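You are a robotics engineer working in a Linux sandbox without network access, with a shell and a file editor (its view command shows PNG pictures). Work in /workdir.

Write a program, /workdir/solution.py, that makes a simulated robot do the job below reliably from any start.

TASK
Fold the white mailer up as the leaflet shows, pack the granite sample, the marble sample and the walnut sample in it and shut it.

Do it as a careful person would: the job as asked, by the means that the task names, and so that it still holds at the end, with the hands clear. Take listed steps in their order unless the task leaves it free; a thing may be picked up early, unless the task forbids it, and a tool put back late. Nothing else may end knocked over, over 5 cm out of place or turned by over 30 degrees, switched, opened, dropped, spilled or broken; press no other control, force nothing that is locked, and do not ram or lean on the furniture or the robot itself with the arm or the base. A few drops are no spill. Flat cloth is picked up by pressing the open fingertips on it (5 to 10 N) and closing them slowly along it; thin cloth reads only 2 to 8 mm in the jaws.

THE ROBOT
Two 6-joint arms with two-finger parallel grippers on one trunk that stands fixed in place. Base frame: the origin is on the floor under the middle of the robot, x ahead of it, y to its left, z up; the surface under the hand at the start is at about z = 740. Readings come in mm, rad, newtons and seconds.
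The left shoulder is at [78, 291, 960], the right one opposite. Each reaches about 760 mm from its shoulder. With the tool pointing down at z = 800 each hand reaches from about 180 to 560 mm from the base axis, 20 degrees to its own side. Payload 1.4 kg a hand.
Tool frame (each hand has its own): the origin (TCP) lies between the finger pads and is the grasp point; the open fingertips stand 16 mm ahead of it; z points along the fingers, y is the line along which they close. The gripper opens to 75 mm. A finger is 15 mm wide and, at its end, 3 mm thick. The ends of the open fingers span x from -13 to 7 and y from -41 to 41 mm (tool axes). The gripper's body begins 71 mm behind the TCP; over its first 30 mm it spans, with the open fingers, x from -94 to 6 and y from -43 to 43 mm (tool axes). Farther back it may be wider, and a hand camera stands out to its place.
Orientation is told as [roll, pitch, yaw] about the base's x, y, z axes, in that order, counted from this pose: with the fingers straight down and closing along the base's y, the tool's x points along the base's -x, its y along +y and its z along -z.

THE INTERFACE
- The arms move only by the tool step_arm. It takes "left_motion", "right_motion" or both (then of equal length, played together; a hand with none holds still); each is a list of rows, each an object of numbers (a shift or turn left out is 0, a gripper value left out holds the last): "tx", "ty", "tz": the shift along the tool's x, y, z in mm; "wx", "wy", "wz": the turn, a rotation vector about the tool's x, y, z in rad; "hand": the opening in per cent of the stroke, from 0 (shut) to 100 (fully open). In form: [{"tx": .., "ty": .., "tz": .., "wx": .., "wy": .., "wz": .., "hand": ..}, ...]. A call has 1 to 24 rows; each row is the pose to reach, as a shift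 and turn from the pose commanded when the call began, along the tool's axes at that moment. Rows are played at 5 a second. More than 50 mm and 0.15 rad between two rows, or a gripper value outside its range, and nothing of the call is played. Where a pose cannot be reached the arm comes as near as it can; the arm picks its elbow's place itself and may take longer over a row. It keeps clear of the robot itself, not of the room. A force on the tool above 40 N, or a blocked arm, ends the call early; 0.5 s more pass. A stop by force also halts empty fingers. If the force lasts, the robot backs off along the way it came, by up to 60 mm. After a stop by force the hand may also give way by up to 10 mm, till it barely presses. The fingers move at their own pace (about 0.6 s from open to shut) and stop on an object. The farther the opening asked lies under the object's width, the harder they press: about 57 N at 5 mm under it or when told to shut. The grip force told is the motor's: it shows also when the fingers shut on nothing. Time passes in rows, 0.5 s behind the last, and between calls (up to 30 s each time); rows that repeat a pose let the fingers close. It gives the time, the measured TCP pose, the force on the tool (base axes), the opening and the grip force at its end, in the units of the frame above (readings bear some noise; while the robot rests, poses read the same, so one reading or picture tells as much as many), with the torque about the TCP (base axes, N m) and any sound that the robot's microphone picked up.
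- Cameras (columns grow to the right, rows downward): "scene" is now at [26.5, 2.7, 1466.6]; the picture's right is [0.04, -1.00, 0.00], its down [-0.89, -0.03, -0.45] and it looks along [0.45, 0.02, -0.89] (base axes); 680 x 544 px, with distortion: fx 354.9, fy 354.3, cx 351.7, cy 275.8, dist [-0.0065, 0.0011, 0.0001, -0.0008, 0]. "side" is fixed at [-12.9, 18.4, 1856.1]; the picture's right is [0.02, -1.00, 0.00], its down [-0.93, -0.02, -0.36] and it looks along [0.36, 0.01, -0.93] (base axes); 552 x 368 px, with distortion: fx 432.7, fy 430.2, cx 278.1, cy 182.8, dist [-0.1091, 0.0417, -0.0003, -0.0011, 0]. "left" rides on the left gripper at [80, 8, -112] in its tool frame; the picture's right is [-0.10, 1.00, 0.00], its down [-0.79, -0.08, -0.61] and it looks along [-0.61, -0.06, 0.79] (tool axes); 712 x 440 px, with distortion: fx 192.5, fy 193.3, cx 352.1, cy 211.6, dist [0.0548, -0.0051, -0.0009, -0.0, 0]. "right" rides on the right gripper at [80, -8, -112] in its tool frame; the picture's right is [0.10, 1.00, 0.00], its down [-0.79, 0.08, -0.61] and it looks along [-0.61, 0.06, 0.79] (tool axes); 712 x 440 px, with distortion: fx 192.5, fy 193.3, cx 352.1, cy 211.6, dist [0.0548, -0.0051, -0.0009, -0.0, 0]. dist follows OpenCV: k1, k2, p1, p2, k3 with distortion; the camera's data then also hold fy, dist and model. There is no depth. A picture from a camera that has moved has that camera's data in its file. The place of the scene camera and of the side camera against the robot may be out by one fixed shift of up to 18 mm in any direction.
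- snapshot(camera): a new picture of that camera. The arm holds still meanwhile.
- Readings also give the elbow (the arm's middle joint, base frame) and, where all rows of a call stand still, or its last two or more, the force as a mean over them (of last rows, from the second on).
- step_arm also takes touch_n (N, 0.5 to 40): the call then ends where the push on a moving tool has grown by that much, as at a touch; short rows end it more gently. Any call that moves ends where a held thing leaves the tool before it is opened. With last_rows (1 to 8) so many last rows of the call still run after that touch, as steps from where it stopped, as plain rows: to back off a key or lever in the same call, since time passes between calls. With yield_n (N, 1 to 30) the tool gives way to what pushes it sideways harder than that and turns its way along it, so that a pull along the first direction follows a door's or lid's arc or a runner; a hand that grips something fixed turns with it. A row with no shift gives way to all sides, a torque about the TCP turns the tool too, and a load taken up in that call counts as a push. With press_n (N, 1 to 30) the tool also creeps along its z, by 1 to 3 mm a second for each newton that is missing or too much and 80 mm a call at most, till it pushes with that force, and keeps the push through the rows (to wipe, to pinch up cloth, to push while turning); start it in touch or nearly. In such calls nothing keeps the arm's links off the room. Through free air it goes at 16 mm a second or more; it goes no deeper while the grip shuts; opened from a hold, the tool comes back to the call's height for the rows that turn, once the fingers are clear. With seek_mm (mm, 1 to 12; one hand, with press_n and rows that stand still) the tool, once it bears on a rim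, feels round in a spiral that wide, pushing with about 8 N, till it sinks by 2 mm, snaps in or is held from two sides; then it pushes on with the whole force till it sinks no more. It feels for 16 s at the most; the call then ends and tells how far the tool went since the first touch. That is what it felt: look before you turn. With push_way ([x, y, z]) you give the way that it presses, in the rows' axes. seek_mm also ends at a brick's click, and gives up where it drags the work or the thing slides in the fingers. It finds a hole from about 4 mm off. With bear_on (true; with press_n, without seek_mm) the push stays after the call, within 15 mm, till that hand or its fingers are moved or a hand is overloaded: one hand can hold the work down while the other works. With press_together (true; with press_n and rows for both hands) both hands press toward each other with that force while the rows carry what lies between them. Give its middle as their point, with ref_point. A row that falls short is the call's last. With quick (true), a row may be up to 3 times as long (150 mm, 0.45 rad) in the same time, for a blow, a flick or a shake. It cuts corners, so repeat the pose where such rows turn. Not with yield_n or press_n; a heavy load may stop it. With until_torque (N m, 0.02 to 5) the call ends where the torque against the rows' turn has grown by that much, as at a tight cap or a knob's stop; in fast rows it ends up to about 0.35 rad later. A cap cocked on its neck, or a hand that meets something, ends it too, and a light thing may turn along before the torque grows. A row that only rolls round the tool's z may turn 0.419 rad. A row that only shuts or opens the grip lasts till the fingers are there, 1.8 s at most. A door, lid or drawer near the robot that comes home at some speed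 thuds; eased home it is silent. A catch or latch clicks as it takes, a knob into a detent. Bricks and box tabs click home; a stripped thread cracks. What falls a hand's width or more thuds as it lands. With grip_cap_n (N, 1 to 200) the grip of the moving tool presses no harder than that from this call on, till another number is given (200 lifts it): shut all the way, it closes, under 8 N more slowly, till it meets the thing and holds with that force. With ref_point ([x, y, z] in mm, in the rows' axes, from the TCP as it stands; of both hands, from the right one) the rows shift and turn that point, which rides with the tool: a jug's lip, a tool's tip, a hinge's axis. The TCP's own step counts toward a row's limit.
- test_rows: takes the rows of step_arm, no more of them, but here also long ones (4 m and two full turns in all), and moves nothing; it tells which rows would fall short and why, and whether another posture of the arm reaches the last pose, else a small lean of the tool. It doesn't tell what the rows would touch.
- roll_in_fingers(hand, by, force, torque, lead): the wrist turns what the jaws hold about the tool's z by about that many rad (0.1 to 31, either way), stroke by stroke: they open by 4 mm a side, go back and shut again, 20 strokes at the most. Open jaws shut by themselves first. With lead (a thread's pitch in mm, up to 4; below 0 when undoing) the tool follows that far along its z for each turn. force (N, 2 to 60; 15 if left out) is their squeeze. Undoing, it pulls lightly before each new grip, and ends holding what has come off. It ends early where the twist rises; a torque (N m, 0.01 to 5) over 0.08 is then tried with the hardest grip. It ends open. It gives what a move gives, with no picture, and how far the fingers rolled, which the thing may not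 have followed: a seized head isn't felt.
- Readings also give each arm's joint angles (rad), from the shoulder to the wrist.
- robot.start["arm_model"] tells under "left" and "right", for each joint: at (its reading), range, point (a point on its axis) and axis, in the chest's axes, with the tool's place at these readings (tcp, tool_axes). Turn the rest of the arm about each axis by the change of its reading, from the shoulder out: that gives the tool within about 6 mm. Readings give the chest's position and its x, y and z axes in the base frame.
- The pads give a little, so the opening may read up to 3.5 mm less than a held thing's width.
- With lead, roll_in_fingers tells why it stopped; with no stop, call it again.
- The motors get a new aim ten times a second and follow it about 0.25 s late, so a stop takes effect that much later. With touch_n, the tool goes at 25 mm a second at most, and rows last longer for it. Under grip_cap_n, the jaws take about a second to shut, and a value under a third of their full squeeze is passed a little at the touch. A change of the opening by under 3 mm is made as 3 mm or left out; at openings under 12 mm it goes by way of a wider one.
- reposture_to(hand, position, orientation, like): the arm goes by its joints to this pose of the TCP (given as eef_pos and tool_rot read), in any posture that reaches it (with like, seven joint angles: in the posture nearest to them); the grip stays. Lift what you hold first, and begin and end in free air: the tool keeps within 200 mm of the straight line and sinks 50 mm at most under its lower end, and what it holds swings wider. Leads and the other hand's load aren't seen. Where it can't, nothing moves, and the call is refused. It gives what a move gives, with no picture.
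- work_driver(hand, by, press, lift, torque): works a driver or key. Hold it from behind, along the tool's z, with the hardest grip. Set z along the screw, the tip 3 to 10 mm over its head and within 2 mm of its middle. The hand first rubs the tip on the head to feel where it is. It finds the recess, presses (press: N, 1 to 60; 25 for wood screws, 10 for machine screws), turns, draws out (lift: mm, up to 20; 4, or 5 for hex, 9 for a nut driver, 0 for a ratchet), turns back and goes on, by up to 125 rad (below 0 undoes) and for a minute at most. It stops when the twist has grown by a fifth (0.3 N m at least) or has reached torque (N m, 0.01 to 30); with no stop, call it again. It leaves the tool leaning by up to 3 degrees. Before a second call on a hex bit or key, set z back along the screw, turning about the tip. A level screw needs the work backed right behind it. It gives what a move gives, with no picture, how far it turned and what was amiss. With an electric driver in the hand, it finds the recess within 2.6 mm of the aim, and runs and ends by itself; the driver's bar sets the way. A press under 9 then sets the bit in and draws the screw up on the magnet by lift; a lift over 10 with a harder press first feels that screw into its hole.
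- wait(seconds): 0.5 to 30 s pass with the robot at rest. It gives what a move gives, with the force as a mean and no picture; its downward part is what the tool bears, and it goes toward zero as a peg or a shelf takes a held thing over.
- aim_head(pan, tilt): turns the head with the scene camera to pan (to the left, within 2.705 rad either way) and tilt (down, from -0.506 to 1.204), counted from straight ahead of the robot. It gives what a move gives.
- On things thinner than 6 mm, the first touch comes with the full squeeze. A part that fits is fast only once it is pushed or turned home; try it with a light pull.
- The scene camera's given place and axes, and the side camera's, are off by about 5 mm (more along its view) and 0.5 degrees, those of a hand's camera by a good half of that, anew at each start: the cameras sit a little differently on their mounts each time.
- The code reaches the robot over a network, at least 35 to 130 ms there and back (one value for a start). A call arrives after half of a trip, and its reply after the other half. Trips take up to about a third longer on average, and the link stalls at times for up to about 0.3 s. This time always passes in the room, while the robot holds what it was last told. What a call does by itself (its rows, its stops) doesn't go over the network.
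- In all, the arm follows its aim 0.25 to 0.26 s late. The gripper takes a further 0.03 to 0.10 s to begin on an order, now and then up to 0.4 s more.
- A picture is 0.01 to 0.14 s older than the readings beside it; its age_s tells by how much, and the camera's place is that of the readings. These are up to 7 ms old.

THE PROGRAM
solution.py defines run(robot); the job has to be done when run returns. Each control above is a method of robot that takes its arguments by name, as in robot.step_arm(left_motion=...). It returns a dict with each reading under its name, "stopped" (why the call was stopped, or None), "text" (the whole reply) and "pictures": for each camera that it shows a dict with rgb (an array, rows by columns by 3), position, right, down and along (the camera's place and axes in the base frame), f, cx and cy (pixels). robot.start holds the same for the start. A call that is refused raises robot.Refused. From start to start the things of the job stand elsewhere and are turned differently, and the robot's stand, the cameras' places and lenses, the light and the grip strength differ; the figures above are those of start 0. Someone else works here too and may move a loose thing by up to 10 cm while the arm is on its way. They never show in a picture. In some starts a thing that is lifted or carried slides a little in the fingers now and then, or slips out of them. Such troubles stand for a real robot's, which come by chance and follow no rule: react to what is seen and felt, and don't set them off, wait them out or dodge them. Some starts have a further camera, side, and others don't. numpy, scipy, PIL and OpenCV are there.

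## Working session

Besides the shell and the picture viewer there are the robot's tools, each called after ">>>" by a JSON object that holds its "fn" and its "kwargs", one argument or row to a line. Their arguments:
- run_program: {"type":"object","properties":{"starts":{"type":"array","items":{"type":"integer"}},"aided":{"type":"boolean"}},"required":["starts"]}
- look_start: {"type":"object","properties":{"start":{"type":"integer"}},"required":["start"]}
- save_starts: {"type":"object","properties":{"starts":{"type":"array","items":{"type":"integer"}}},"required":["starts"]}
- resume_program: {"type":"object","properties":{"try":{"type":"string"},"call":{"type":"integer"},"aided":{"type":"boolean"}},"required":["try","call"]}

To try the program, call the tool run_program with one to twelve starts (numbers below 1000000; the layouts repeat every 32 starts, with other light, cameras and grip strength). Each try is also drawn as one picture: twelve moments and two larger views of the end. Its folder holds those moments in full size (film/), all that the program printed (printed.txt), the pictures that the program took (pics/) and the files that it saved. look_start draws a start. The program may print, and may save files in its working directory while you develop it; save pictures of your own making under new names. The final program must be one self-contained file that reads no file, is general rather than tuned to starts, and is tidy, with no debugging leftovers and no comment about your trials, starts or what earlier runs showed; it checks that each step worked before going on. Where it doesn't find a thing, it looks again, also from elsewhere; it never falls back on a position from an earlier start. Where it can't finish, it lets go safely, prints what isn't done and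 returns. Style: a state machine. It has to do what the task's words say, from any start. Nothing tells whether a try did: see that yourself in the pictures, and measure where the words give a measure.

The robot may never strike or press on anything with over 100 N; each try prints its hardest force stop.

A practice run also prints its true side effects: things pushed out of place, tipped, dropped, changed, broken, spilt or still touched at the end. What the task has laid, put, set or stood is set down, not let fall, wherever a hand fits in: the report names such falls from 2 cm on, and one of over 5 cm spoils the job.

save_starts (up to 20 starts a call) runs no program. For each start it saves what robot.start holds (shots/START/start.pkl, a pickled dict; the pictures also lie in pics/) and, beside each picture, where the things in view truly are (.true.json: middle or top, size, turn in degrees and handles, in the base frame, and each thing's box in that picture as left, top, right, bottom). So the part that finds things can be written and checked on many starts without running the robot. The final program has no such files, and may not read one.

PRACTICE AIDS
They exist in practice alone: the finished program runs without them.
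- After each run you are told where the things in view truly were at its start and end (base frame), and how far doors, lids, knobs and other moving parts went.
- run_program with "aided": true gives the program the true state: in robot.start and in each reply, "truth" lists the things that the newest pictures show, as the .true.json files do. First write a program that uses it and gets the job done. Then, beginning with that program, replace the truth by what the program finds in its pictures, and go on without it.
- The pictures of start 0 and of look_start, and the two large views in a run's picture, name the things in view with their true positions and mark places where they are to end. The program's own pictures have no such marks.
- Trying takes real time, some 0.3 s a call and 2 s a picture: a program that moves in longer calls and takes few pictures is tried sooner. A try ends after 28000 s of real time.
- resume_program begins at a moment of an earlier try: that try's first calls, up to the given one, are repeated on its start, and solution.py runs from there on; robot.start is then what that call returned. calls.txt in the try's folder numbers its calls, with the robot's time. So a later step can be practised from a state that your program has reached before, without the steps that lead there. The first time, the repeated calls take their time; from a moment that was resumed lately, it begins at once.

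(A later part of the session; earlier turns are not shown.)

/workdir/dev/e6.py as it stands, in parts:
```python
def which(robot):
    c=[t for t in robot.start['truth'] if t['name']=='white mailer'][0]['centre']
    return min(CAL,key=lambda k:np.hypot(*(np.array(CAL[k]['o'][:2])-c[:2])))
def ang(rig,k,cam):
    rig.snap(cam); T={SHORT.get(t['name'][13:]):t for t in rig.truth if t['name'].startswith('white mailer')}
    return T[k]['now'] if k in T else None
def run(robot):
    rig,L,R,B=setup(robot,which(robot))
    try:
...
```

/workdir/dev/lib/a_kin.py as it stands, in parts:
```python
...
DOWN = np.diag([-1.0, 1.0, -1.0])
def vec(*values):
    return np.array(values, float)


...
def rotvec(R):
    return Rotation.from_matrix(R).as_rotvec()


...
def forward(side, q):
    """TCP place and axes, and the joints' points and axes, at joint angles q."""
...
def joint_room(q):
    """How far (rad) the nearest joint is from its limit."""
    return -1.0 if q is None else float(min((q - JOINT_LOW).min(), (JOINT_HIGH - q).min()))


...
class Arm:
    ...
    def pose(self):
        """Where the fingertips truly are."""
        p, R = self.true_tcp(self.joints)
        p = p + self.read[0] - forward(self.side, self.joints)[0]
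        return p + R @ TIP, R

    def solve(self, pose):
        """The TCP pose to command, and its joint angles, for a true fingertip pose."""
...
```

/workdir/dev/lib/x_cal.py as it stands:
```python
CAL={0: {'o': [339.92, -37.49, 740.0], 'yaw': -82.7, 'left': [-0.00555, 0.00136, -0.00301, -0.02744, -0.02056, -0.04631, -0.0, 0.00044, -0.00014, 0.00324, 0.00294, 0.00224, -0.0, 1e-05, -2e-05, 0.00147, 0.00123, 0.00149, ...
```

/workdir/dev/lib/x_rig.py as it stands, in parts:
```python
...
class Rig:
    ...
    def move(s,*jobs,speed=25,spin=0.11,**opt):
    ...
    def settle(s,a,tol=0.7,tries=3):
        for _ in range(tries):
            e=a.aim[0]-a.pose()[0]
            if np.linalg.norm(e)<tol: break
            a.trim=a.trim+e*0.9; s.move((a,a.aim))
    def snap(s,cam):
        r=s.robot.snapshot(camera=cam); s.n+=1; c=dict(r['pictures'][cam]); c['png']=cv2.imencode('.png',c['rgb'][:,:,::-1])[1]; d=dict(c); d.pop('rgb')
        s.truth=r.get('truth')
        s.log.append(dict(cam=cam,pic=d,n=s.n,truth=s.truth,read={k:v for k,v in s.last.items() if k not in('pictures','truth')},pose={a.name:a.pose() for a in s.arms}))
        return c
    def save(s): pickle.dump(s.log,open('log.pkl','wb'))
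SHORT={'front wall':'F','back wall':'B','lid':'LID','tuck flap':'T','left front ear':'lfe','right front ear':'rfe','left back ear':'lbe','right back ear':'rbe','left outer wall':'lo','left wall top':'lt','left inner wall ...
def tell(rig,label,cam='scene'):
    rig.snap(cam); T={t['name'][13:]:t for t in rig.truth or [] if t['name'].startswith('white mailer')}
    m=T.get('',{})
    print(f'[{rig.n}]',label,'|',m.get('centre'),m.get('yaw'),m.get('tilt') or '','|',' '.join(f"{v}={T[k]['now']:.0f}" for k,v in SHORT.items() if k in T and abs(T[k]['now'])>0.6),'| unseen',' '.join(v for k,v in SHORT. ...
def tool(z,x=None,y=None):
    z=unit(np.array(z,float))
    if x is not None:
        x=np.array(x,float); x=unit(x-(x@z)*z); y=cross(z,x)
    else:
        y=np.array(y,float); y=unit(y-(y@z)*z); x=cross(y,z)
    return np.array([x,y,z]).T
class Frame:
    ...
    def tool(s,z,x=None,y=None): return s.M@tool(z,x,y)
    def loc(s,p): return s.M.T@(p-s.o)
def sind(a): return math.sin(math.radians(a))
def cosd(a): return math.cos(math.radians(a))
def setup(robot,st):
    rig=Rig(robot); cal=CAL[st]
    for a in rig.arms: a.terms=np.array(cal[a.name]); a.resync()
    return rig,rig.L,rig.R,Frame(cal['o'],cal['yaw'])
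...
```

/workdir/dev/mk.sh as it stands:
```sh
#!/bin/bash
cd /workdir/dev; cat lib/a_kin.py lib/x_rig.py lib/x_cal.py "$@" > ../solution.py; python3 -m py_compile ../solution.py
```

>>> {"fn": "run_program", "kwargs": {
  "starts": [0,12,14],
  "aided": true
}}

```text
start 0: the program ran to its end; ended at 312 s after 65 calls; force stops 0; side effects: sample box is still touched; picture: runs/011_start0/film.png
truly, at the start (base frame, mm): white mailer middle [340.0, -38.0, 741.0], turned -83.0 degrees; granite sample middle [283.0, 331.0, 749.0], turned -8.0 degrees; white mailer inside top [344.0, -37.0, 743.0], turned -83.0 degrees; marble sample middle [475.0, 270.0, 749.0], turned -80.0 degrees; walnut sample middle [514.0, -388.0, 749.0], turned 160.0 degrees; white mailer right front ear middle [266.0, -180.0, 741.0], turned to -0.0 degrees (shut 90.0, open 0.0); white mailer right outer wall middle [358.0, -176.0, 741.0], turned to 0.0 degrees (shut 90.0, open 0.0); white mailer right wall top middle [362.0, -211.0, 741.0], turned to 0.0 degrees (shut 90.0, open 0.0); white mailer front wall middle [248.0, -49.0, 741.0], turned to 0.0 degrees (shut 90.0, open 0.0); white mailer left inner wall middle [313.0, 170.0, 741.0], turned to 0.0 degrees (shut 90.0, open 0.0); white mailer right inner wall middle [366.0, -245.0, 741.0], turned to 0.0 degrees (shut 90.0, open 0.0); white mailer left wall top middle [318.0, 136.0, 741.0], turned to 0.0 degrees (shut 90.0, open 0.0); white mailer left outer wall middle [322.0, 101.0, 741.0], turned to 0.0 degrees (shut 90.0, open 0.0); white mailer right back ear middle [448.0, -157.0, 741.0], turned to 0.0 degrees (shut 90.0, open 0.0); white mailer left front ear middle [232.0, 82.0, 741.0], turned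 to -0.0 degrees (shut 90.0, open 0.0); white mailer back wall middle [432.0, -26.0, 741.0], turned to -0.0 degrees (shut 90.0, open 0.0)
truly, at the end (base frame, mm): white mailer middle [344.0, -46.0, 741.0], turned -83.0 degrees; granite sample middle [283.0, 331.0, 749.0], turned -8.0 degrees; white mailer inside top [348.0, -45.0, 743.0], turned -83.0 degrees; marble sample middle [475.0, 270.0, 749.0], turned -80.0 degrees; walnut sample middle [514.0, -388.0, 749.0], turned 160.0 degrees; white mailer right outer wall middle [361.0, -184.0, 742.0], turned to 0.5 degrees (shut 90.0, open 0.0); white mailer left outer wall middle [326.0, 93.0, 741.0], turned to 0.0 degrees (shut 90.0, open 0.0); white mailer right wall top middle [366.0, -219.0, 742.0], turned to -0.3 degrees (shut 90.0, open 0.0); white mailer right inner wall middle [370.0, -253.0, 742.0], turned to -0.1 degrees (shut 90.0, open 0.0); white mailer left wall top middle [321.0, 128.0, 741.0], turned to -0.0 degrees (shut 90.0, open 0.0); white mailer left front ear middle [236.0, 74.0, 742.0], turned to -0.0 degrees (shut 90.0, open 0.0); white mailer right front ear middle [269.0, -188.0, 742.0], turned to -0.0 degrees (shut 90.0, open 0.0); white mailer left back ear middle [418.0, 97.0, 741.0], turned to 0.0 degrees (shut 90.0, open 0.0); white mailer right back ear middle [451.0, -165.0, 741.0], turned to -0.0 degrees (shut 90.0, open 0.0); white mailer front wall middle [252.0, -57.0, 742.0], turned to 0.0 degrees (shut 90.0, open 0.0); white mailer back wall middle [436.0, -34.0, 741.0], turned to -0.0 degrees (shut 90.0, open 0.0)
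truly, parts that move: white mailer right front ear turns from 90 (shut) to 0 (open) degrees: -0 at the start, -0 to -0 on the way, -0 at the end; white mailer right outer wall turns from 90 (shut) to 0 (open) degrees: 0 at the start, 0 to 0.6 on the way, 0.5 at the end; white mailer right wall top turns from 90 (shut) to 0 (open) degrees: 0 at the start, -0.3 to 0 on the way, -0.3 at the end; white mailer front wall turns from 90 (shut) to 0 (open) degrees: 0 at the start, 0 to 0 on the way, 0 at the end; white mailer left inner wall turns from 90 (shut) to 0 (open) degrees: 0 at the start, 0 to 0 on the way, -0 at the end; white mailer right inner wall turns from 90 (shut) to 0 (open) degrees: 0 at the start, -0.1 to 0 on the way, -0.1 at the end; white mailer left wall top turns from 90 (shut) to 0 (open) degrees: 0 at the start, 0 to 0 on the way, -0 at the end; white mailer left outer wall turns from 90 (shut) to 0 (open) degrees: 0 at the start, 0 to 0 on the way, 0 at the end
0 0.6 0.6 19.2
5 0.6 0.6 30.2
10 0.6 0.6 46.3
30 0.6 0.6 82.3
60 0.6 0.6 148.9
120 0.6 0.5 276.7
peak 0.5 0.5 283.1
peak 0.5 0.5 291.0
peak 0.5 0.5 300.3
peak 0.5 0.5 310.8

start 12: the program ran to its end; ended at 313 s after 66 calls; force stops 0; side effects: sample box is still touched; picture: runs/011_start12/film.png
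truly, at the start (base frame, mm): white mailer middle [454.0, -12.0, 741.0], turned -95.0 degrees; granite sample middle [627.0, 202.0, 749.0], turned -111.0 degrees; white mailer inside top [458.0, -13.0, 743.0], turned -95.0 degrees; marble sample middle [441.0, 350.0, 749.0], turned 145.0 degrees; walnut sample middle [326.0, -268.0, 749.0], turned -146.0 degrees; white mailer left front ear middle [374.0, 128.0, 741.0], turned to -0.0 degrees (shut 90.0, open 0.0); white mailer left wall top middle [470.0, 162.0, 741.0], turned to 0.0 degrees (shut 90.0, open 0.0); white mailer left inner wall middle [473.0, 196.0, 741.0], turned to 0.0 degrees (shut 90.0, open 0.0); white mailer left outer wall middle [466.0, 127.0, 741.0], turned to 0.0 degrees (shut 90.0, open 0.0); white mailer front wall middle [361.0, -4.0, 741.0], turned to 0.0 degrees (shut 90.0, open 0.0); white mailer right front ear middle [351.0, -136.0, 741.0], turned to -0.0 degrees (shut 90.0, open 0.0); white mailer left back ear middle [557.0, 111.0, 741.0], turned to 0.0 degrees (shut 90.0, open 0.0); white mailer right outer wall middle [441.0, -152.0, 741.0], turned to 0.0 degrees (shut 90.0, open 0.0); white mailer back wall middle [547.0, -21.0, 741.0], turned to -0.0 degrees (shut 90.0, open 0.0); white mailer right wall top middle [438.0, -187.0, 741.0], turned to 0.0 degrees (shut 90.0, open 0.0); white mailer right inner wall middle [435.0, -221.0, 741.0], turned to 0.0 degrees (shut 90.0, open 0.0)
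truly, at the end (base frame, mm): white mailer middle [455.0, -16.0, 741.0], turned -95.0 degrees; granite sample middle [627.0, 202.0, 749.0], turned -111.0 degrees; white mailer inside top [459.0, -16.0, 743.0], turned -95.0 degrees; marble sample middle [441.0, 350.0, 749.0], turned 145.0 degrees; walnut sample middle [326.0, -268.0, 749.0], turned -146.0 degrees; white mailer right outer wall middle [443.0, -155.0, 741.0], turned to -0.0 degrees (shut 90.0, open 0.0); white mailer right wall top middle [440.0, -190.0, 742.0], turned to 0.1 degrees (shut 90.0, open 0.0); white mailer left outer wall middle [467.0, 124.0, 741.0], turned to 0.0 degrees (shut 90.0, open 0.0); white mailer right inner wall middle [437.0, -224.0, 742.0], turned to 0.3 degrees (shut 90.0, open 0.0); white mailer left wall top middle [470.0, 158.0, 741.0], turned to -0.0 degrees (shut 90.0, open 0.0); white mailer right front ear middle [352.0, -140.0, 742.0], turned to -0.0 degrees (shut 90.0, open 0.0); white mailer left front ear middle [375.0, 124.0, 741.0], turned to 0.0 degrees (shut 90.0, open 0.0); white mailer right back ear middle [535.0, -156.0, 741.0], turned to -0.0 degrees (shut 90.0, open 0.0); white mailer left back ear middle [558.0, 108.0, 741.0], turned to 0.0 degrees (shut 90.0, open 0.0); white mailer front wall middle [363.0, -8.0, 741.0], turned to 0.0 degrees (shut 90.0, open 0.0); white mailer back wall middle [548.0, -24.0, 741.0], turned to -0.0 degrees (shut 90.0, open 0.0)
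truly, parts that move: white mailer left front ear turns from 90 (shut) to 0 (open) degrees: -0 at the start, -0 to -0 on the way, 0 at the end; white mailer left wall top turns from 90 (shut) to 0 (open) degrees: 0 at the start, 0 to 0 on the way, -0 at the end; white mailer left inner wall turns from 90 (shut) to 0 (open) degrees: 0 at the start, 0 to 0 on the way, 0 at the end; white mailer left outer wall turns from 90 (shut) to 0 (open) degrees: 0 at the start, 0 to 0 on the way, 0 at the end; white mailer front wall turns from 90 (shut) to 0 (open) degrees: 0 at the start, 0 to 0 on the way, 0 at the end; white mailer right front ear turns from 90 (shut) to 0 (open) degrees: -0 at the start, -0 to -0 on the way, -0 at the end; white mailer left back ear turns from 90 (shut) to 0 (open) degrees: 0 at the start, 0 to 0 on the way, 0 at the end; white mailer right outer wall turns from 90 (shut) to 0 (open) degrees: 0 at the start, 0 to 0 on the way, -0 at the end
0 0.0 0.0 20.5
5 0.0 0.0 31.5
10 0.0 0.0 47.5
30 -0.0 -0.0 83.5
60 -0.0 -0.0 150.0
120 -0.0 -0.0 277.6
peak -0.0 -0.0 284.0
peak -0.0 -0.0 292.0
peak -0.0 -0.0 301.2
peak -0.0 -0.0 311.6

start 14: the program crashed; ended at 3 s after 3 calls; force stops 0; side effects: none; picture: runs/011_start14/film.png
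truly, at the start (base frame, mm): white mailer middle [310.0, 20.0, 741.0], turned -64.0 degrees; granite sample middle [275.0, 342.0, 749.0], turned 120.0 degrees; white mailer inside top [314.0, 21.0, 743.0], turned -64.0 degrees; marble sample middle [466.0, 320.0, 749.0], turned -130.0 degrees; walnut sample middle [314.0, -365.0, 749.0], turned 142.0 degrees; white mailer front wall middle [227.0, -21.0, 741.0], turned to 0.0 degrees (shut 90.0, open 0.0); white mailer left back ear middle [335.0, 179.0, 741.0], turned to 0.0 degrees (shut 90.0, open 0.0); white mailer left lid wing middle [425.0, 209.0, 741.0], turned to 0.0 degrees (shut 90.0, open 0.0); white mailer right front ear middle [285.0, -140.0, 741.0], turned to -0.0 degrees (shut 90.0, open 0.0); white mailer right outer wall middle [371.0, -107.0, 741.0], turned to 0.0 degrees (shut 90.0, open 0.0); white mailer left wall top middle [234.0, 177.0, 741.0], turned to 0.0 degrees (shut 90.0, open 0.0); white mailer left outer wall middle [249.0, 146.0, 741.0], turned to 0.0 degrees (shut 90.0, open 0.0); white mailer right wall top middle [386.0, -138.0, 741.0], turned to 0.0 degrees (shut 90.0, open 0.0); white mailer left inner wall middle [219.0, 208.0, 741.0], turned to 0.0 degrees (shut 90.0, open 0.0); white mailer back wall middle [394.0, 60.0, 741.0], turned to -0.0 degrees (shut 90.0, open 0.0); white mailer lid middle [476.0, 100.0, 741.0], turned to -0.0 degrees (shut 90.0, open 0.0)
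truly, at the end (base frame, mm): white mailer middle [310.0, 20.0, 741.0], turned -64.0 degrees; granite sample middle [275.0, 342.0, 749.0], turned 120.0 degrees; white mailer inside top [314.0, 21.0, 743.0], turned -64.0 degrees; marble sample middle [466.0, 320.0, 749.0], turned -130.0 degrees; walnut sample middle [314.0, -365.0, 749.0], turned 142.0 degrees; white mailer right inner wall middle [401.0, -169.0, 741.0], turned to 0.0 degrees (shut 90.0, open 0.0); white mailer left outer wall middle [249.0, 146.0, 741.0], turned to 0.0 degrees (shut 90.0, open 0.0); white mailer right wall top middle [386.0, -138.0, 741.0], turned to 0.0 degrees (shut 90.0, open 0.0); white mailer right outer wall middle [371.0, -107.0, 741.0], turned to 0.0 degrees (shut 90.0, open 0.0); white mailer left wall top middle [234.0, 177.0, 741.0], turned to 0.0 degrees (shut 90.0, open 0.0); white mailer left back ear middle [335.0, 179.0, 741.0], turned to 0.0 degrees (shut 90.0, open 0.0); white mailer left front ear middle [170.0, 99.0, 741.0], turned to -0.0 degrees (shut 90.0, open 0.0); white mailer back wall middle [394.0, 60.0, 741.0], turned to -0.0 degrees (shut 90.0, open 0.0); white mailer right front ear middle [285.0, -140.0, 741.0], turned to -0.0 degrees (shut 90.0, open 0.0); white mailer front wall middle [227.0, -21.0, 741.0], turned to 0.0 degrees (shut 90.0, open 0.0); white mailer left inner wall middle [219.0, 208.0, 741.0], turned to 0.0 degrees (shut 90.0, open 0.0)
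truly, parts that move: white mailer front wall turns from 90 (shut) to 0 (open) degrees: 0 at the start, 0 to 0 on the way, 0 at the end; white mailer left back ear turns from 90 (shut) to 0 (open) degrees: 0 at the start, 0 to 0 on the way, 0 at the end; white mailer left lid wing turns from 90 (shut) to 0 (open) degrees: 0 at the start, 0 to 0 on the way, 0 at the end; white mailer right front ear turns from 90 (shut) to 0 (open) degrees: -0 at the start, -0 to -0 on the way, -0 at the end; white mailer right outer wall turns from 90 (shut) to 0 (open) degrees: 0 at the start, 0 to 0 on the way, 0 at the end; white mailer left wall top turns from 90 (shut) to 0 (open) degrees: 0 at the start, 0 to 0 on the way, 0 at the end; white mailer left outer wall turns from 90 (shut) to 0 (open) degrees: 0 at the start, 0 to 0 on the way, 0 at the end; white mailer right wall top turns from 90 (shut) to 0 (open) degrees: 0 at the start, 0 to 0 on the way, 0 at the end
Traceback (most recent call last):
  File "solution.py", line 261, in run
    rig.settle(R)
    ~~~~~~~~~~^^^
  File "solution.py", line 208, in settle
    a.trim=a.trim+e*0.9; s.move((a,a.aim))
                         ~~~~~~^^^^^^^^^^^
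  File "solution.py", line 196, in move
    s.take(s.robot.step_arm(**args,**opt)); s.n+=1
           ~~~~~~~~~~~~~~~~^^^^^^^^^^^^^^
Refused: row 1 steps farther than a row can; nothing moved
```

```bash
cd /workdir; head -12 runs/011_start0/calls.txt | cut -c1-400; ls runs/011_start0/film; head -8 runs/011_start14/calls.txt | cut -c1-300; cat dev/e3.py; cut -c1-220 runs/008_start0/printed.txt | head -30
```

```text
1 2.8 s step_arm
2 4.4 s step_arm
3 5.1 s step_arm
4 10.5 s step_arm
5 11.9 s step_arm
6 15.6 s step_arm
7 16.9 s step_arm
8 17.0 s snapshot
9 19.2 s step_arm
10 19.2 s snapshot
11 20.6 s step_arm
12 22.4 s step_arm
00_0s.png
01_11s.png
02_16s.png
03_28s.png
04_44s.png
05_80s.png
06_86s.png
07_147s.png
08_213s.png
09_274s.png
10_291s.png
11_312s.png
1 2.5 s step_arm
2 3.3 s step_arm
def run(robot):
    rig,L,R,B=setup(robot,0)
    try:
        TL=B.tool([.45,0,-1],x=[0,-1,0])
        rig.move((L,(B(-70,0,40),TL,0)),(R,(B(255,0,60),B.tool([0,0,-1],x=[0,-1,0]),0)))
        rig.move((L,(B(-70,0,-3),TL)),speed=10); print(L.force)
        for g,tilt,press,push in ((0,0,1,4),(0,15,1,4),(50,15,1,4),(50,30,1,4),(50,45,1,4),(50,62,1,4),(50,45,4,6),(50,62,4,6),(50,30,1,2)):
            TR=B.tool([-sind(tilt),0,-cosd(tilt)],x=[0,-1,0])
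            sg=np.sign((B.M.T@TR)[0,1]); off=TR[:,1]*sg*g/2
            P=lambda X,Z:(B(X,0,Z)-off,TR,g)
            def st(l): tell(rig,f'{l} tip {B.loc(R.pose()[0]+off)} F {B.M.T@R.force}','right')
            print('variant',g,tilt,press,push)
            rig.move((R,[P(255,40),P(252,5)])); rig.settle(R)
            rig.move((R,[P(249,-press),P(241-push,-press)]),speed=3); print('   push',B.loc(R.pose()[0]+off),B.M.T@R.force)
            rig.move((R,P(240-push,14)),speed=2); st('  lift')
            rig.move((R,P(222,16)),speed=4); st('  under')
            rig.move((R,[P(260,16),P(260,40)]),speed=10)
    finally: rig.save()
[-0.7  5.5 13.2]
variant 0 0 1 4
   push [241.8  -0.7  -1.1] [ 2.8 -1.2  2.7]
[7]   lift tip [241.3  -0.7  12.6] F [ 1.8 -0.4 -1.6] | [340.0, -38.0, 741.0] -83.0  | ro=4 rt=2 ri=2 | unseen LID T rbe lw rw
[9]   under tip [238.9  -0.7  15.6] F [ 7.2  1.1 -0.1] | [340.0, -38.0, 741.0] -83.0  | ro=2 rt=5 ri=5 | unseen LID T rbe lw rw
variant 0 15 1 4
   push [241.7  -0.5  -0.5] [5.5 3.3 4.1]
[17]   lift tip [241.   -0.7  12.7] F [ 2.9 -0.8 -2.1] | [340.0, -38.0, 741.0] -83.0  | ro=4 rt=2 ri=2 | unseen LID T rbe lw rw
[19]   under tip [239.8  -0.7  13.2] F [ 8.3  2.6 -0.4] | [340.0, -38.0, 741.0] -83.0  | ro=4 rt=3 ri=3 | unseen LID T rbe lw rw
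variant 50 15 1 4
   push [244.7  -0.7  -1.5] [5.3 4.2 4.7]
[27]   lift tip [239.8  -0.7  11.3] F [ 2.1 -0.7 -0.8] | [340.0, -39.0, 741.0] -83.0  | ro=4 rt=2 ri=2 | unseen LID T li lw rw
[29]   under tip [237.8  -0.7  11.5] F [ 6.5  1.5 -1.2] | [340.0, -39.0, 741.0] -83.0  | ro=4 rt=3 ri=2 | unseen LID T li lw rw
variant 50 30 1 4
   push [248.5   0.4  -1.2] [10.1  3.8 11. ]
[34]   lift tip [240.3  -0.3  10.1] F [ 2.8  0.6 -1.7] | [340.0, -39.0, 741.0] -83.0  | ro=3 rt=1 ri=1 | unseen LID T rbe lw rw
[36]   under tip [237.7  -0.3   8.5] F [ 8.7  1.4 -0.2] | [340.0, -39.0, 741.0] -83.0  | ro=3 rt=2 ri=2 | unseen LID T li lw rw
variant 50 45 1 4
   push [241.6   0.3   0.9] [12.7  6.  10.4]
[44]   lift tip [237.8  -0.6  13.2] F [ 3.   3.8 -3.1] | [340.0, -39.0, 741.0] -83.0  | ro=5 rt=2 ri=2 | unseen LID T rbe lw rw
[46]   under tip [226.7   0.   13. ] F [ 4.9  1.3 -1. ] | [340.0, -39.0, 741.0] -83.0  | ro=7 rt=4 ri=4 | unseen LID T li lw rw
variant 50 62 1 4
   push [240.4  -1.    1.6] [11.6  3.1  5.4]
[52]   lift tip [240.1  -1.    7.1] F [ 6.   4.7 -3.7] | [340.0, -40.0, 741.0] -83.0  | ro=1 rt=1 ri=1 | unseen LID T rbe lw rw
[54]   under tip [234.   -1.3   3. ] F [ 7.8 -2.3  3.7] | [339.0, -36.0, 741.0] -83.0  |  | unseen LID T rbe lw rw
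variant 50 45 4 6
   push [247.1  -1.3  -0.7] [14.9  2.1 15.4]
[62]   lift tip [236.2  -0.5  11.2] F [-0.3 -0.1 -1.6] | [339.0, -37.0, 741.0] -83.0  |  | unseen LID T rbe lw rw
[64]   under tip [223.8  -1.1  15.1] F [ 1.9  1.5 -1. ] | [339.0, -37.0, 741.0] -83.0  |  | unseen LID T li lw rw
variant 50 62 4 6
```

```bash
cd /workdir
python3 - <<'E'
import re
s=open('/workdir/dev/lib/x_rig.py').read()
s=s.replace("        if np.linalg.norm(e)<tol: break\n            a.trim=a.trim+e*0.9;","        if np.linalg.norm(e)<tol: break\n            a.trim=a.trim+np.clip(e,-8,8)*0.9;")
s+='''
def which(robot):
    c=[t for t in robot.start['truth'] if t['name']=='white mailer'][0]['centre']
    return min(CAL,key=lambda k:np.hypot(*(np.array(CAL[k]['o'][:2])-c[:2])))
def ang(rig,k,cam):
    rig.snap(cam); T={SHORT.get(t['name'][13:]):t for t in rig.truth if t['name'].startswith('white mailer')}
    return T[k]['now'] if k in T else None
'''
open('/workdir/dev/lib/x_rig.py','w').write(s)
E
cat > dev/e7.py <<'E'
def run(robot):
    rig,L,R,B=setup(robot,which(robot))
    try:
        TL=B.tool([.6,.3,-1],x=[0,-1,0]); T=lambda t:B.tool([-sind(t),0,-cosd(t)],x=[0,-1,0]); TR=T(45)
        rig.move((L,(B(-70,0,40),TL,0)),(R,(B(255,0,40),T(0),0)))
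        rig.move((L,(B(-70,0,-4),TL)),speed=10); print('holder',B.loc(L.pose()[0]),B.M.T@L.force)
        for t,z,o in ((0,-1,8),(0,-3,4),(0,-3,8),(0,-5,8),(15,-3,8),(15,-5,12),(25,-4,8)):
            rig.move((R,[(B(255,0,15),T(t)),(B(252,0,6),T(t))]),speed=10); rig.settle(R); s=f'{t} {z} {o}:'
            for w,sp in (((251,z),3),((243-o,z),3),((243-o,12),2)):
                rig.move((R,(B(w[0],0,w[1]),T(t))),speed=sp); s+=f' {B.loc(R.pose()[0])[::2]} F{(B.M.T@R.force)[::2]}'
            print(s,[ang(rig,'ro','right')])
            rig.move((R,(B(258,0,12),T(t))),speed=10)
        tell(rig,'end'); 
        rig.move((R,[(B(255,0,15),T(0)),(B(252,0,6),T(0))]),speed=10); rig.settle(R)
        rig.move((R,[(B(251,0,-4),T(0)),(B(235,0,-4),T(0)),(B(235,0,14),T(5)),(B(230,0,28),T(30)),(B(225,0,35),T(45)),(B(205,0,40),T(45))]),speed=3)
        arc=lambda r,a:(B(108+r*cosd(a),0,1.5+r*sind(a)),TR)
        rig.move((R,[arc(105,30),arc(100,45),arc(90,60),arc(55,75)]),speed=8)
        if ang(rig,'ro','right')<30: return
        for w in (0,5,10,30,60,120):
            rig.move((R,[arc(50,90),arc(50,100)]),speed=8); a=ang(rig,'ro','right')
            for i in range(0,w,30): robot.wait(seconds=min(30,w))
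            rig.move((R,[arc(50,90),arc(55,60),arc(70,35)]),speed=10); print(w,a,ang(rig,'ro','right'),rig.last['clock'])
            rig.move((R,[arc(55,60)]),speed=10)
        for pk in (110,130,150,170):
            rig.move((R,[arc(50,a) for a in range(90,pk+1,10)]),speed=8); a=ang(rig,'ro','right')
            rig.move((R,[arc(50,a) for a in range(pk,59,-15)]+[arc(70,35)]),speed=10); print('peak',a,ang(rig,'ro','right'),rig.last['clock'])
            rig.move((R,[arc(55,60)]),speed=10)
    finally: rig.save()
E
dev/mk.sh e7.py
```

```text
(no output)
```

>>> {"fn": "run_program", "kwargs": {
  "starts": [0,12],
  "aided": true
}}

```text
start 0: the program ran to its end; ended at 379 s after 124 calls; force stops 1, the hardest at 40 N; side effects: none; picture: runs/012_start0/film.png
truly, at the start (base frame, mm): white mailer middle [340.0, -38.0, 741.0], turned -83.0 degrees; granite sample middle [283.0, 331.0, 749.0], turned -8.0 degrees; white mailer inside top [344.0, -37.0, 743.0], turned -83.0 degrees; marble sample middle [475.0, 270.0, 749.0], turned -80.0 degrees; walnut sample middle [514.0, -388.0, 749.0], turned 160.0 degrees; white mailer right front ear middle [266.0, -180.0, 741.0], turned to -0.0 degrees (shut 90.0, open 0.0); white mailer right outer wall middle [358.0, -176.0, 741.0], turned to 0.0 degrees (shut 90.0, open 0.0); white mailer right wall top middle [362.0, -211.0, 741.0], turned to 0.0 degrees (shut 90.0, open 0.0); white mailer front wall middle [248.0, -49.0, 741.0], turned to 0.0 degrees (shut 90.0, open 0.0); white mailer left inner wall middle [313.0, 170.0, 741.0], turned to 0.0 degrees (shut 90.0, open 0.0); white mailer right inner wall middle [366.0, -245.0, 741.0], turned to 0.0 degrees (shut 90.0, open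 0.0); white mailer left wall top middle [318.0, 136.0, 741.0], turned to 0.0 degrees (shut 90.0, open 0.0); white mailer left outer wall middle [322.0, 101.0, 741.0], turned to 0.0 degrees (shut 90.0, open 0.0); white mailer right back ear middle [448.0, -157.0, 741.0], turned to 0.0 degrees (shut 90.0, open 0.0); white mailer left front ear middle [232.0, 82.0, 741.0], turned to -0.0 degrees (shut 90.0, open 0.0); white mailer back wall middle [432.0, -26.0, 741.0], turned to -0.0 degrees (shut 90.0, open 0.0)
truly, at the end (base frame, mm): white mailer middle [340.0, -14.0, 742.0], turned -85.0 degrees; granite sample middle [283.0, 331.0, 749.0], turned -8.0 degrees; white mailer inside top [344.0, -14.0, 743.0], turned -85.0 degrees; marble sample middle [475.0, 270.0, 749.0], turned -80.0 degrees; walnut sample middle [514.0, -388.0, 749.0], turned 160.0 degrees; white mailer right wall top middle [350.0, -131.0, 807.0], turned to 11.9 degrees (shut 90.0, open 0.0); white mailer right outer wall middle [350.0, -126.0, 773.0], turned to 81.7 degrees (shut 90.0, open 0.0); white mailer right inner wall middle [350.0, -126.0, 841.0], turned to 5.4 degrees (shut 90.0, open 0.0); white mailer left outer wall middle [328.0, 126.0, 742.0], turned to 0.0 degrees (shut 90.0, open 0.0); white mailer front wall middle [248.0, -22.0, 742.0], turned to 0.0 degrees (shut 90.0, open 0.0); white mailer back wall middle [433.0, -6.0, 742.0], turned to -0.0 degrees (shut 90.0, open 0.0); white mailer right back ear middle [443.0, -138.0, 742.0], turned to 0.1 degrees (shut 90.0, open 0.0); white mailer right front ear middle [260.0, -154.0, 742.0], turned to 0.1 degrees (shut 90.0, open 0.0); white mailer left front ear middle [238.0, 110.0, 742.0], turned to 0.1 degrees (shut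 90.0, open 0.0); white mailer left wall top middle [325.0, 160.0, 742.0], turned to -0.0 degrees (shut 90.0, open 0.0); white mailer left back ear middle [420.0, 126.0, 742.0], turned to 0.1 degrees (shut 90.0, open 0.0)
truly, parts that move: white mailer right front ear turns from 90 (shut) to 0 (open) degrees: -0 at the start, -0 to 0.1 on the way, 0.1 at the end; white mailer right outer wall turns from 90 (shut) to 0 (open) degrees: 0 at the start, 0 to 142.8 on the way, 81.7 at the end; white mailer right wall top turns from 90 (shut) to 0 (open) degrees: 0 at the start, 0 to 27.4 on the way, 11.9 at the end; white mailer front wall turns from 90 (shut) to 0 (open) degrees: 0 at the start, 0 to 0 on the way, 0 at the end; white mailer left inner wall turns from 90 (shut) to 0 (open) degrees: 0 at the start, 0 to 0 on the way, -0 at the end; white mailer right inner wall turns from 90 (shut) to 0 (open) degrees: 0 at the start, 0 to 14.8 on the way, 5.4 at the end; white mailer left wall top turns from 90 (shut) to 0 (open) degrees: 0 at the start, 0 to 0 on the way, -0 at the end; white mailer left outer wall turns from 90 (shut) to 0 (open) degrees: 0 at the start, 0 to 0 on the way, 0 at the end
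holder [-62.9   2.2   3.6] [-4.7 -1.2 12.9]
0 -1 8: [250.2  -0.4] F[-0.4  1.8] [248.2  -1. ] F[4.9 2.6] [247.5  10.6] F[ 4.  -1.8] [2.6]
0 -3 4: [251.3  -1. ] F[0.5 5.4] [249.   -1.2] F[4.2 1.1] [248.2  10.5] F[ 3.9 -1. ] [3.5]
0 -3 8: [250.3  -1.6] F[1.3 7.5] [248.2  -1.3] F[6.3 6.3] [247.8   9.6] F[ 4.9 -2.1] [2.4]
0 -5 8: [251.3  -1.8] F[ 0.4 11.8] [249.1  -1.7] F[6.2 9.8] [247.7  10.7] F[ 5.2 -2.1] [2.7]
15 -3 8: [250.7  -0.8] F[0.8 5.7] [248.7  -1.5] F[ 8.1 14.7] [247.9   7.6] F[ 4.4 -2. ] [3.0]
15 -5 12: [251.   -1.4] F[ 1.2 10.2] [248.6  -1.9] F[10.4 16.5] [247.4   6.6] F[ 7.3 -1.8] [2.6]
25 -4 8: [250.8  -0.6] F[-0.3  7.2] [248.7  -1.3] F[11.1 18.3] [247.9   6.2] F[ 4.1 -1.6] [2.6]
[57] end | [344.0, -45.0, 741.0] -83.0  | rt=1 ri=1 | unseen LID T rbe lw rw
0 109.7 52.6 85.6
5 110.5 62.4 96.7
10 109.6 62.8 112.7
30 109.6 63.0 148.8
60 109.8 63.3 215.3
120 110.0 63.6 343.1
peak 119.3 65.7 349.5
peak 136.8 72.4 357.4
peak 142.8 79.0 366.7
   [111] ['stopped in row 19 (left hand): the force on the tool passed its limit at 40 N (the readings are from after the stop); the commanded pose is now the measured one']
peak 139.2 81.7 377.3

start 12: the program ran to its end; ended at 378 s after 123 calls; force stops 0; side effects: sample box is still touched; picture: runs/012_start12/film.png
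truly, at the start (base frame, mm): white mailer middle [454.0, -12.0, 741.0], turned -95.0 degrees; granite sample middle [627.0, 202.0, 749.0], turned -111.0 degrees; white mailer inside top [458.0, -13.0, 743.0], turned -95.0 degrees; marble sample middle [441.0, 350.0, 749.0], turned 145.0 degrees; walnut sample middle [326.0, -268.0, 749.0], turned -146.0 degrees; white mailer left front ear middle [374.0, 128.0, 741.0], turned to -0.0 degrees (shut 90.0, open 0.0); white mailer left wall top middle [470.0, 162.0, 741.0], turned to 0.0 degrees (shut 90.0, open 0.0); white mailer left inner wall middle [473.0, 196.0, 741.0], turned to 0.0 degrees (shut 90.0, open 0.0); white mailer left outer wall middle [466.0, 127.0, 741.0], turned to 0.0 degrees (shut 90.0, open 0.0); white mailer front wall middle [361.0, -4.0, 741.0], turned to 0.0 degrees (shut 90.0, open 0.0); white mailer right front ear middle [351.0, -136.0, 741.0], turned to -0.0 degrees (shut 90.0, open 0.0); white mailer left back ear middle [557.0, 111.0, 741.0], turned to 0.0 degrees (shut 90.0, open 0.0); white mailer right outer wall middle [441.0, -152.0, 741.0], turned to 0.0 degrees (shut 90.0, open 0.0); white mailer back wall middle [547.0, -21.0, 741.0], turned to -0.0 degrees (shut 90.0, open 0.0); white mailer right wall top middle [438.0, -187.0, 741.0], turned to 0.0 degrees (shut 90.0, open 0.0); white mailer right inner wall middle [435.0, -221.0, 741.0], turned to 0.0 degrees (shut 90.0, open 0.0)
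truly, at the end (base frame, mm): white mailer middle [458.0, -10.0, 741.0], turned -96.0 degrees; granite sample middle [627.0, 202.0, 749.0], turned -111.0 degrees; white mailer inside top [462.0, -11.0, 743.0], turned -96.0 degrees; marble sample middle [441.0, 350.0, 749.0], turned 145.0 degrees; walnut sample middle [326.0, -268.0, 749.0], turned -146.0 degrees; white mailer right wall top middle [447.0, -127.0, 807.0], turned to 7.6 degrees (shut 90.0, open 0.0); white mailer right outer wall middle [448.0, -123.0, 773.0], turned to 81.3 degrees (shut 90.0, open 0.0); white mailer right inner wall middle [447.0, -126.0, 842.0], turned to 3.4 degrees (shut 90.0, open 0.0); white mailer left outer wall middle [472.0, 129.0, 742.0], turned to 0.3 degrees (shut 90.0, open 0.0); white mailer left wall top middle [475.0, 164.0, 742.0], turned to 0.0 degrees (shut 90.0, open 0.0); white mailer right front ear middle [354.0, -133.0, 742.0], turned to 0.0 degrees (shut 90.0, open 0.0); white mailer left front ear middle [380.0, 130.0, 742.0], turned to 0.1 degrees (shut 90.0, open 0.0); white mailer right back ear middle [537.0, -151.0, 742.0], turned to 0.1 degrees (shut 90.0, open 0.0); white mailer front wall middle [366.0, -1.0, 742.0], turned to 0.0 degrees (shut 90.0, open 0.0); white mailer left back ear middle [562.0, 113.0, 742.0], turned to 0.0 degrees (shut 90.0, open 0.0); white mailer back wall middle [551.0, -19.0, 741.0], turned to -0.0 degrees (shut 90.0, open 0.0)
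truly, parts that move: white mailer left front ear turns from 90 (shut) to 0 (open) degrees: -0 at the start, -0 to 0.1 on the way, 0.1 at the end; white mailer left wall top turns from 90 (shut) to 0 (open) degrees: 0 at the start, 0 to 0 on the way, 0 at the end; white mailer left inner wall turns from 90 (shut) to 0 (open) degrees: 0 at the start, 0 to 0 on the way, -0 at the end; white mailer left outer wall turns from 90 (shut) to 0 (open) degrees: 0 at the start, 0 to 0.3 on the way, 0.3 at the end; white mailer front wall turns from 90 (shut) to 0 (open) degrees: 0 at the start, 0 to 0 on the way, 0 at the end; white mailer right front ear turns from 90 (shut) to 0 (open) degrees: -0 at the start, -0 to -0 on the way, 0 at the end; white mailer left back ear turns from 90 (shut) to 0 (open) degrees: 0 at the start, 0 to 0 on the way, 0 at the end; white mailer right outer wall turns from 90 (shut) to 0 (open) degrees: 0 at the start, 0 to 142.7 on the way, 81.3 at the end
holder [-66.5  -0.2   3.1] [-4.2 -6.8 10.6]
0 -1 8: [251.8  -0.4] F[0.3 4.8] [244.7  -0.4] F[3.6 3.5] [241.3   9.1] F[ 1.9 -2.1] [2.6]
0 -3 4: [251.8  -0.4] F[1.2 4.5] [249.   -0.6] F[4.8 5.3] [242.3  10.1] F[ 1.1 -1.9] [3.9]
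0 -3 8: [251.3  -0.8] F[1.7 6.7] [242.3  -0.6] F[4.8 3.7] [241.6  10.1] F[ 3.3 -0.2] [3.2]
0 -5 8: [251.2  -1.1] F[ 1.  10.4] [248.7  -0.9] F[6.9 7.2] [241.9  10.5] F[ 2.9 -1.6] [3.5]
15 -3 8: [250.2  -0. ] F[1.9 7.7] [248.1  -0.6] F[ 8.7 12.4] [241.9   8. ] F[ 3.  -0.8] [2.8]
15 -5 12: [251.7  -0.2] F[0.7 7. ] [249.  -1.] F[ 8.6 12.1] [241.6  10.1] F[ 1.8 -3.3] [3.3]
25 -4 8: [251.3   0.2] F[1.1 7.7] [248.5  -0.8] F[13.1 18.3] [242.2   7.8] F[ 1.5 -0.9] [2.4]
[56] end | [455.0, -16.0, 741.0] -95.0  | rt=1 ri=1 | unseen LID T rbe lw rw
0 100.8 47.6 85.1
5 101.0 56.4 96.1
10 103.4 59.0 112.1
30 102.6 59.0 148.1
60 102.9 59.2 214.6
120 103.2 59.3 342.2
peak 112.7 61.3 348.6
peak 132.6 68.5 356.4
peak 142.0 76.6 365.7
peak 142.7 81.4 376.1
```

```bash
cd /workdir
cat runs/011_start14/printed.txt | head -3 | cut -c1-300
cat > dev/e8.py <<'E'
def probe(rig,a,poses,label):
    p0,R0=a.command; res=''
    for pose in poses:
        pc,Rc,q=a.solve(pose)
        if joint_room(q)<0.01: res+='j'; continue
        rows=[]
        for pp,RR in ((pc+[60,0,100],Rc),(pc,Rc)):
            rows.append(dict(zip(('tx','ty','tz','wx','wy','wz','hand'),map(float,[*(R0.T@(pp-p0)),*rotvec(R0.T@RR),0]))))
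        t=rig.robot.test_rows(**{a.name+'_motion':rows})['text']; TX.add(''.join(c for c in t if not c.isdigit())[:260])
        res+='x' if 'short' in t and 'row 2' in t else '.'
    print(label,res)
TX=set()
def run(robot):
    rig,L,R,B=setup(robot,0); data=[]
    def rec():
        data.append([(a.name,a.command,a.joints,a.force,rig.last[a.name+'_ft_torque'],a.read) for a in rig.arms])
    try:
        G=Frame([0,0,740],-90)
        rig.move((L,(vec(300,330,950),DOWN,0)),(R,(vec(330,-200,900),DOWN,0)))
        for name,T in (('vert cam-Y',G.tool([0,0,-1],x=[0,-1,0])),('vert cam+X',G.tool([0,0,-1],x=[1,0,0])),('lean.4 cam+X',G.tool([0,.4,-1],x=[1,0,0])),('lean1 cam+X',G.tool([0,1,-1],x=[1,0,0])),('low diag',G.tool([-.6,.62,-.5],x=[-.7,-.7,0]))):
            for y in (-20,-90):
                probe(rig,R,[(vec(x,y,742),T) for x in (190,215,240,265,290,330)],f'{name} y={y}')
        print(*TX,sep='\n')
        for z,x in (([0,0,-1],[0,-1,0]),([-.8,.3,-1],[0,-1,0]),([-.3,.9,-1],[1,0,0])):
          for P in ((300,130,0),(200,-100,0)):
            T=B.tool(z,x=x); p=B(*P)+[40,0,0]
            rig.move((R,[(R.aim[0]*[1,1,0]+[0,0,800],R.aim[1]),(p+[0,0,60],T),(p+[0,0,8],T)])); rec()
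            for d in ((0,0,-3),(0,0,-7),(6,0,-7),(-6,0,-7),(0,6,-7),(0,-6,-7),(0,0,0),(0,0,10)):
                rig.move((R,(p+d,T)),speed=4); rec()
    finally: pickle.dump(data,open('stiff.pkl','wb'))
E
dev/mk.sh e8.py
```

```text
Traceback (most recent call last):
```

>>> {"fn": "run_program", "kwargs": {
  "starts": [0]
}}

```text
start 0: the program crashed; ended at 5 s after 50 calls; force stops 0; side effects: none; picture: runs/013_start0/film.png
truly, at the start (base frame, mm): white mailer middle [340.0, -38.0, 741.0], turned -83.0 degrees; granite sample middle [283.0, 331.0, 749.0], turned -8.0 degrees; white mailer inside top [344.0, -37.0, 743.0], turned -83.0 degrees; marble sample middle [475.0, 270.0, 749.0], turned -80.0 degrees; walnut sample middle [514.0, -388.0, 749.0], turned 160.0 degrees; white mailer right front ear middle [266.0, -180.0, 741.0], turned to -0.0 degrees (shut 90.0, open 0.0); white mailer right outer wall middle [358.0, -176.0, 741.0], turned to 0.0 degrees (shut 90.0, open 0.0); white mailer right wall top middle [362.0, -211.0, 741.0], turned to 0.0 degrees (shut 90.0, open 0.0); white mailer front wall middle [248.0, -49.0, 741.0], turned to 0.0 degrees (shut 90.0, open 0.0); white mailer left inner wall middle [313.0, 170.0, 741.0], turned to 0.0 degrees (shut 90.0, open 0.0); white mailer right inner wall middle [366.0, -245.0, 741.0], turned to 0.0 degrees (shut 90.0, open 0.0); white mailer left wall top middle [318.0, 136.0, 741.0], turned to 0.0 degrees (shut 90.0, open 0.0); white mailer left outer wall middle [322.0, 101.0, 741.0], turned to 0.0 degrees (shut 90.0, open 0.0); white mailer right back ear middle [448.0, -157.0, 741.0], turned to 0.0 degrees (shut 90.0, open 0.0); white mailer left front ear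 middle [232.0, 82.0, 741.0], turned to -0.0 degrees (shut 90.0, open 0.0); white mailer back wall middle [432.0, -26.0, 741.0], turned to -0.0 degrees (shut 90.0, open 0.0)
truly, at the end (base frame, mm): white mailer middle [340.0, -38.0, 741.0], turned -83.0 degrees; granite sample middle [283.0, 331.0, 749.0], turned -8.0 degrees; white mailer inside top [344.0, -37.0, 743.0], turned -83.0 degrees; marble sample middle [475.0, 270.0, 749.0], turned -80.0 degrees; walnut sample middle [514.0, -388.0, 749.0], turned 160.0 degrees; white mailer right wall top middle [362.0, -211.0, 741.0], turned to 0.0 degrees (shut 90.0, open 0.0); white mailer right outer wall middle [358.0, -176.0, 741.0], turned to 0.0 degrees (shut 90.0, open 0.0); white mailer right inner wall middle [366.0, -245.0, 741.0], turned to 0.0 degrees (shut 90.0, open 0.0); white mailer right front ear middle [266.0, -180.0, 741.0], turned to -0.0 degrees (shut 90.0, open 0.0); white mailer right back ear middle [448.0, -157.0, 741.0], turned to 0.0 degrees (shut 90.0, open 0.0); white mailer front wall middle [248.0, -49.0, 741.0], turned to 0.0 degrees (shut 90.0, open 0.0); white mailer back wall middle [432.0, -26.0, 741.0], turned to -0.0 degrees (shut 90.0, open 0.0); white mailer left inner wall middle [313.0, 170.0, 741.0], turned to 0.0 degrees (shut 90.0, open 0.0); white mailer right lid wing middle [539.0, -134.0, 741.0], turned to 0.0 degrees (shut 90.0, open 0.0); white mailer left wall top middle [318.0, 136.0, 741.0], turned to 0.0 degrees (shut 90.0, open 0.0); white mailer left outer wall middle [322.0, 101.0, 741.0], turned to 0.0 degrees (shut 90.0, open 0.0)
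truly, parts that move: white mailer right front ear turns from 90 (shut) to 0 (open) degrees: -0 at the start, -0 to -0 on the way, -0 at the end; white mailer right outer wall turns from 90 (shut) to 0 (open) degrees: 0 at the start, 0 to 0 on the way, 0 at the end; white mailer right wall top turns from 90 (shut) to 0 (open) degrees: 0 at the start, 0 to 0 on the way, 0 at the end; white mailer front wall turns from 90 (shut) to 0 (open) degrees: 0 at the start, 0 to 0 on the way, 0 at the end; white mailer left inner wall turns from 90 (shut) to 0 (open) degrees: 0 at the start, 0 to 0 on the way, 0 at the end; white mailer right inner wall turns from 90 (shut) to 0 (open) degrees: 0 at the start, 0 to 0 on the way, 0 at the end; white mailer left wall top turns from 90 (shut) to 0 (open) degrees: 0 at the start, 0 to 0 on the way, 0 at the end; white mailer left outer wall turns from 90 (shut) to 0 (open) degrees: 0 at the start, 0 to 0 on the way, 0 at the end
vert cam-Y y=-20 ......
vert cam-Y y=-90 ......
vert cam+X y=-20 x.....
vert cam+X y=-90 x.....
lean.4 cam+X y=-20 xx....
lean.4 cam+X y=-90 xx....
lean1 cam+X y=-20 xxxxx.
lean1 cam+X y=-90 xxxxx.
low diag y=-20 jjjjjx
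low diag y=-90 jjjjjj
every row is in reach
right hand would fall short: row  (row : the arm would meet the robot's body; short by . mm and . rad; no clear posture reaches the last pose from here; it does with the tool turned by [-., ., .] rad about the base axes)
right hand would fall short: row  (row : the arm would meet the robot's body; short by . mm and . rad; no clear posture reaches the last pose from here; it does with the tool turned by [-., ., -.] rad about the base axes)
right hand would fall short: row  (row : the arm would meet the robot's body; short by . mm and . rad; no clear posture reaches the last pose from here)
Traceback (most recent call last):
  File "solution.py", line 282, in run
    rig.move((R,[(R.aim[0]*[1,1,0]+[0,0,800],R.aim[1]),(p+[0,0,60],T),(p+[0,0,8],T)])); rec()
    ~~~~~~~~^^^^^^^^^^^^^^^^^^^^^^^^^^^^^^^^^^^^^^^^^^^^^^^^^^^^^^^^^^^^^^^^^^^^^^^^^^
  File "solution.py", line 193, in move
    if joint_room(q)<0.005: raise RuntimeError(f'unreachable {a.name} {p} {q}')
                            ^^^^^^^^^^^^^^^^^^^^^^^^^^^^^^^^^^^^^^^^^^^^^^^^^^^
RuntimeError: unreachable right [ 547.  -318.5  800. ] None
```

```bash
cd /workdir
cat > dev/e8.py <<'E'
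def run(robot):
    rig,L,R,B=setup(robot,0); data=[]
    def rec():
        data.append([(a.name,a.command,a.joints,a.force,rig.last[a.name+'_ft_torque'],a.read) for a in rig.arms])
    try:
        G=Frame([0,0,740],-90)
        rig.move((L,(vec(300,330,950),DOWN,0)),(R,(vec(330,-200,900),DOWN,0)))
        for z,x in (([0,0,-1],[0,-1,0]),([-.8,.3,-1],[0,-1,0]),([-.3,.6,-1],[1,-.5,0])):
          for p in (vec(480,-270,740),vec(350,-320,740)):
            T=G.tool(z,x=x)
            rig.move((R,[(R.aim[0]*[1,1,0]+[0,0,780],R.aim[1]),(p+[0,0,40],T),(p+[0,0,8],T)])); rec()
            for d in ((0,0,-3),(0,0,-7),(8,0,-7),(-8,0,-7),(0,8,-7),(0,-8,-7),(0,0,0),(0,0,10)):
                rig.move((R,(p+d,T)),speed=4); rec()
    finally: pickle.dump(data,open('stiff.pkl','wb'))
E
dev/mk.sh e8.py
```

```text
(no output)
```

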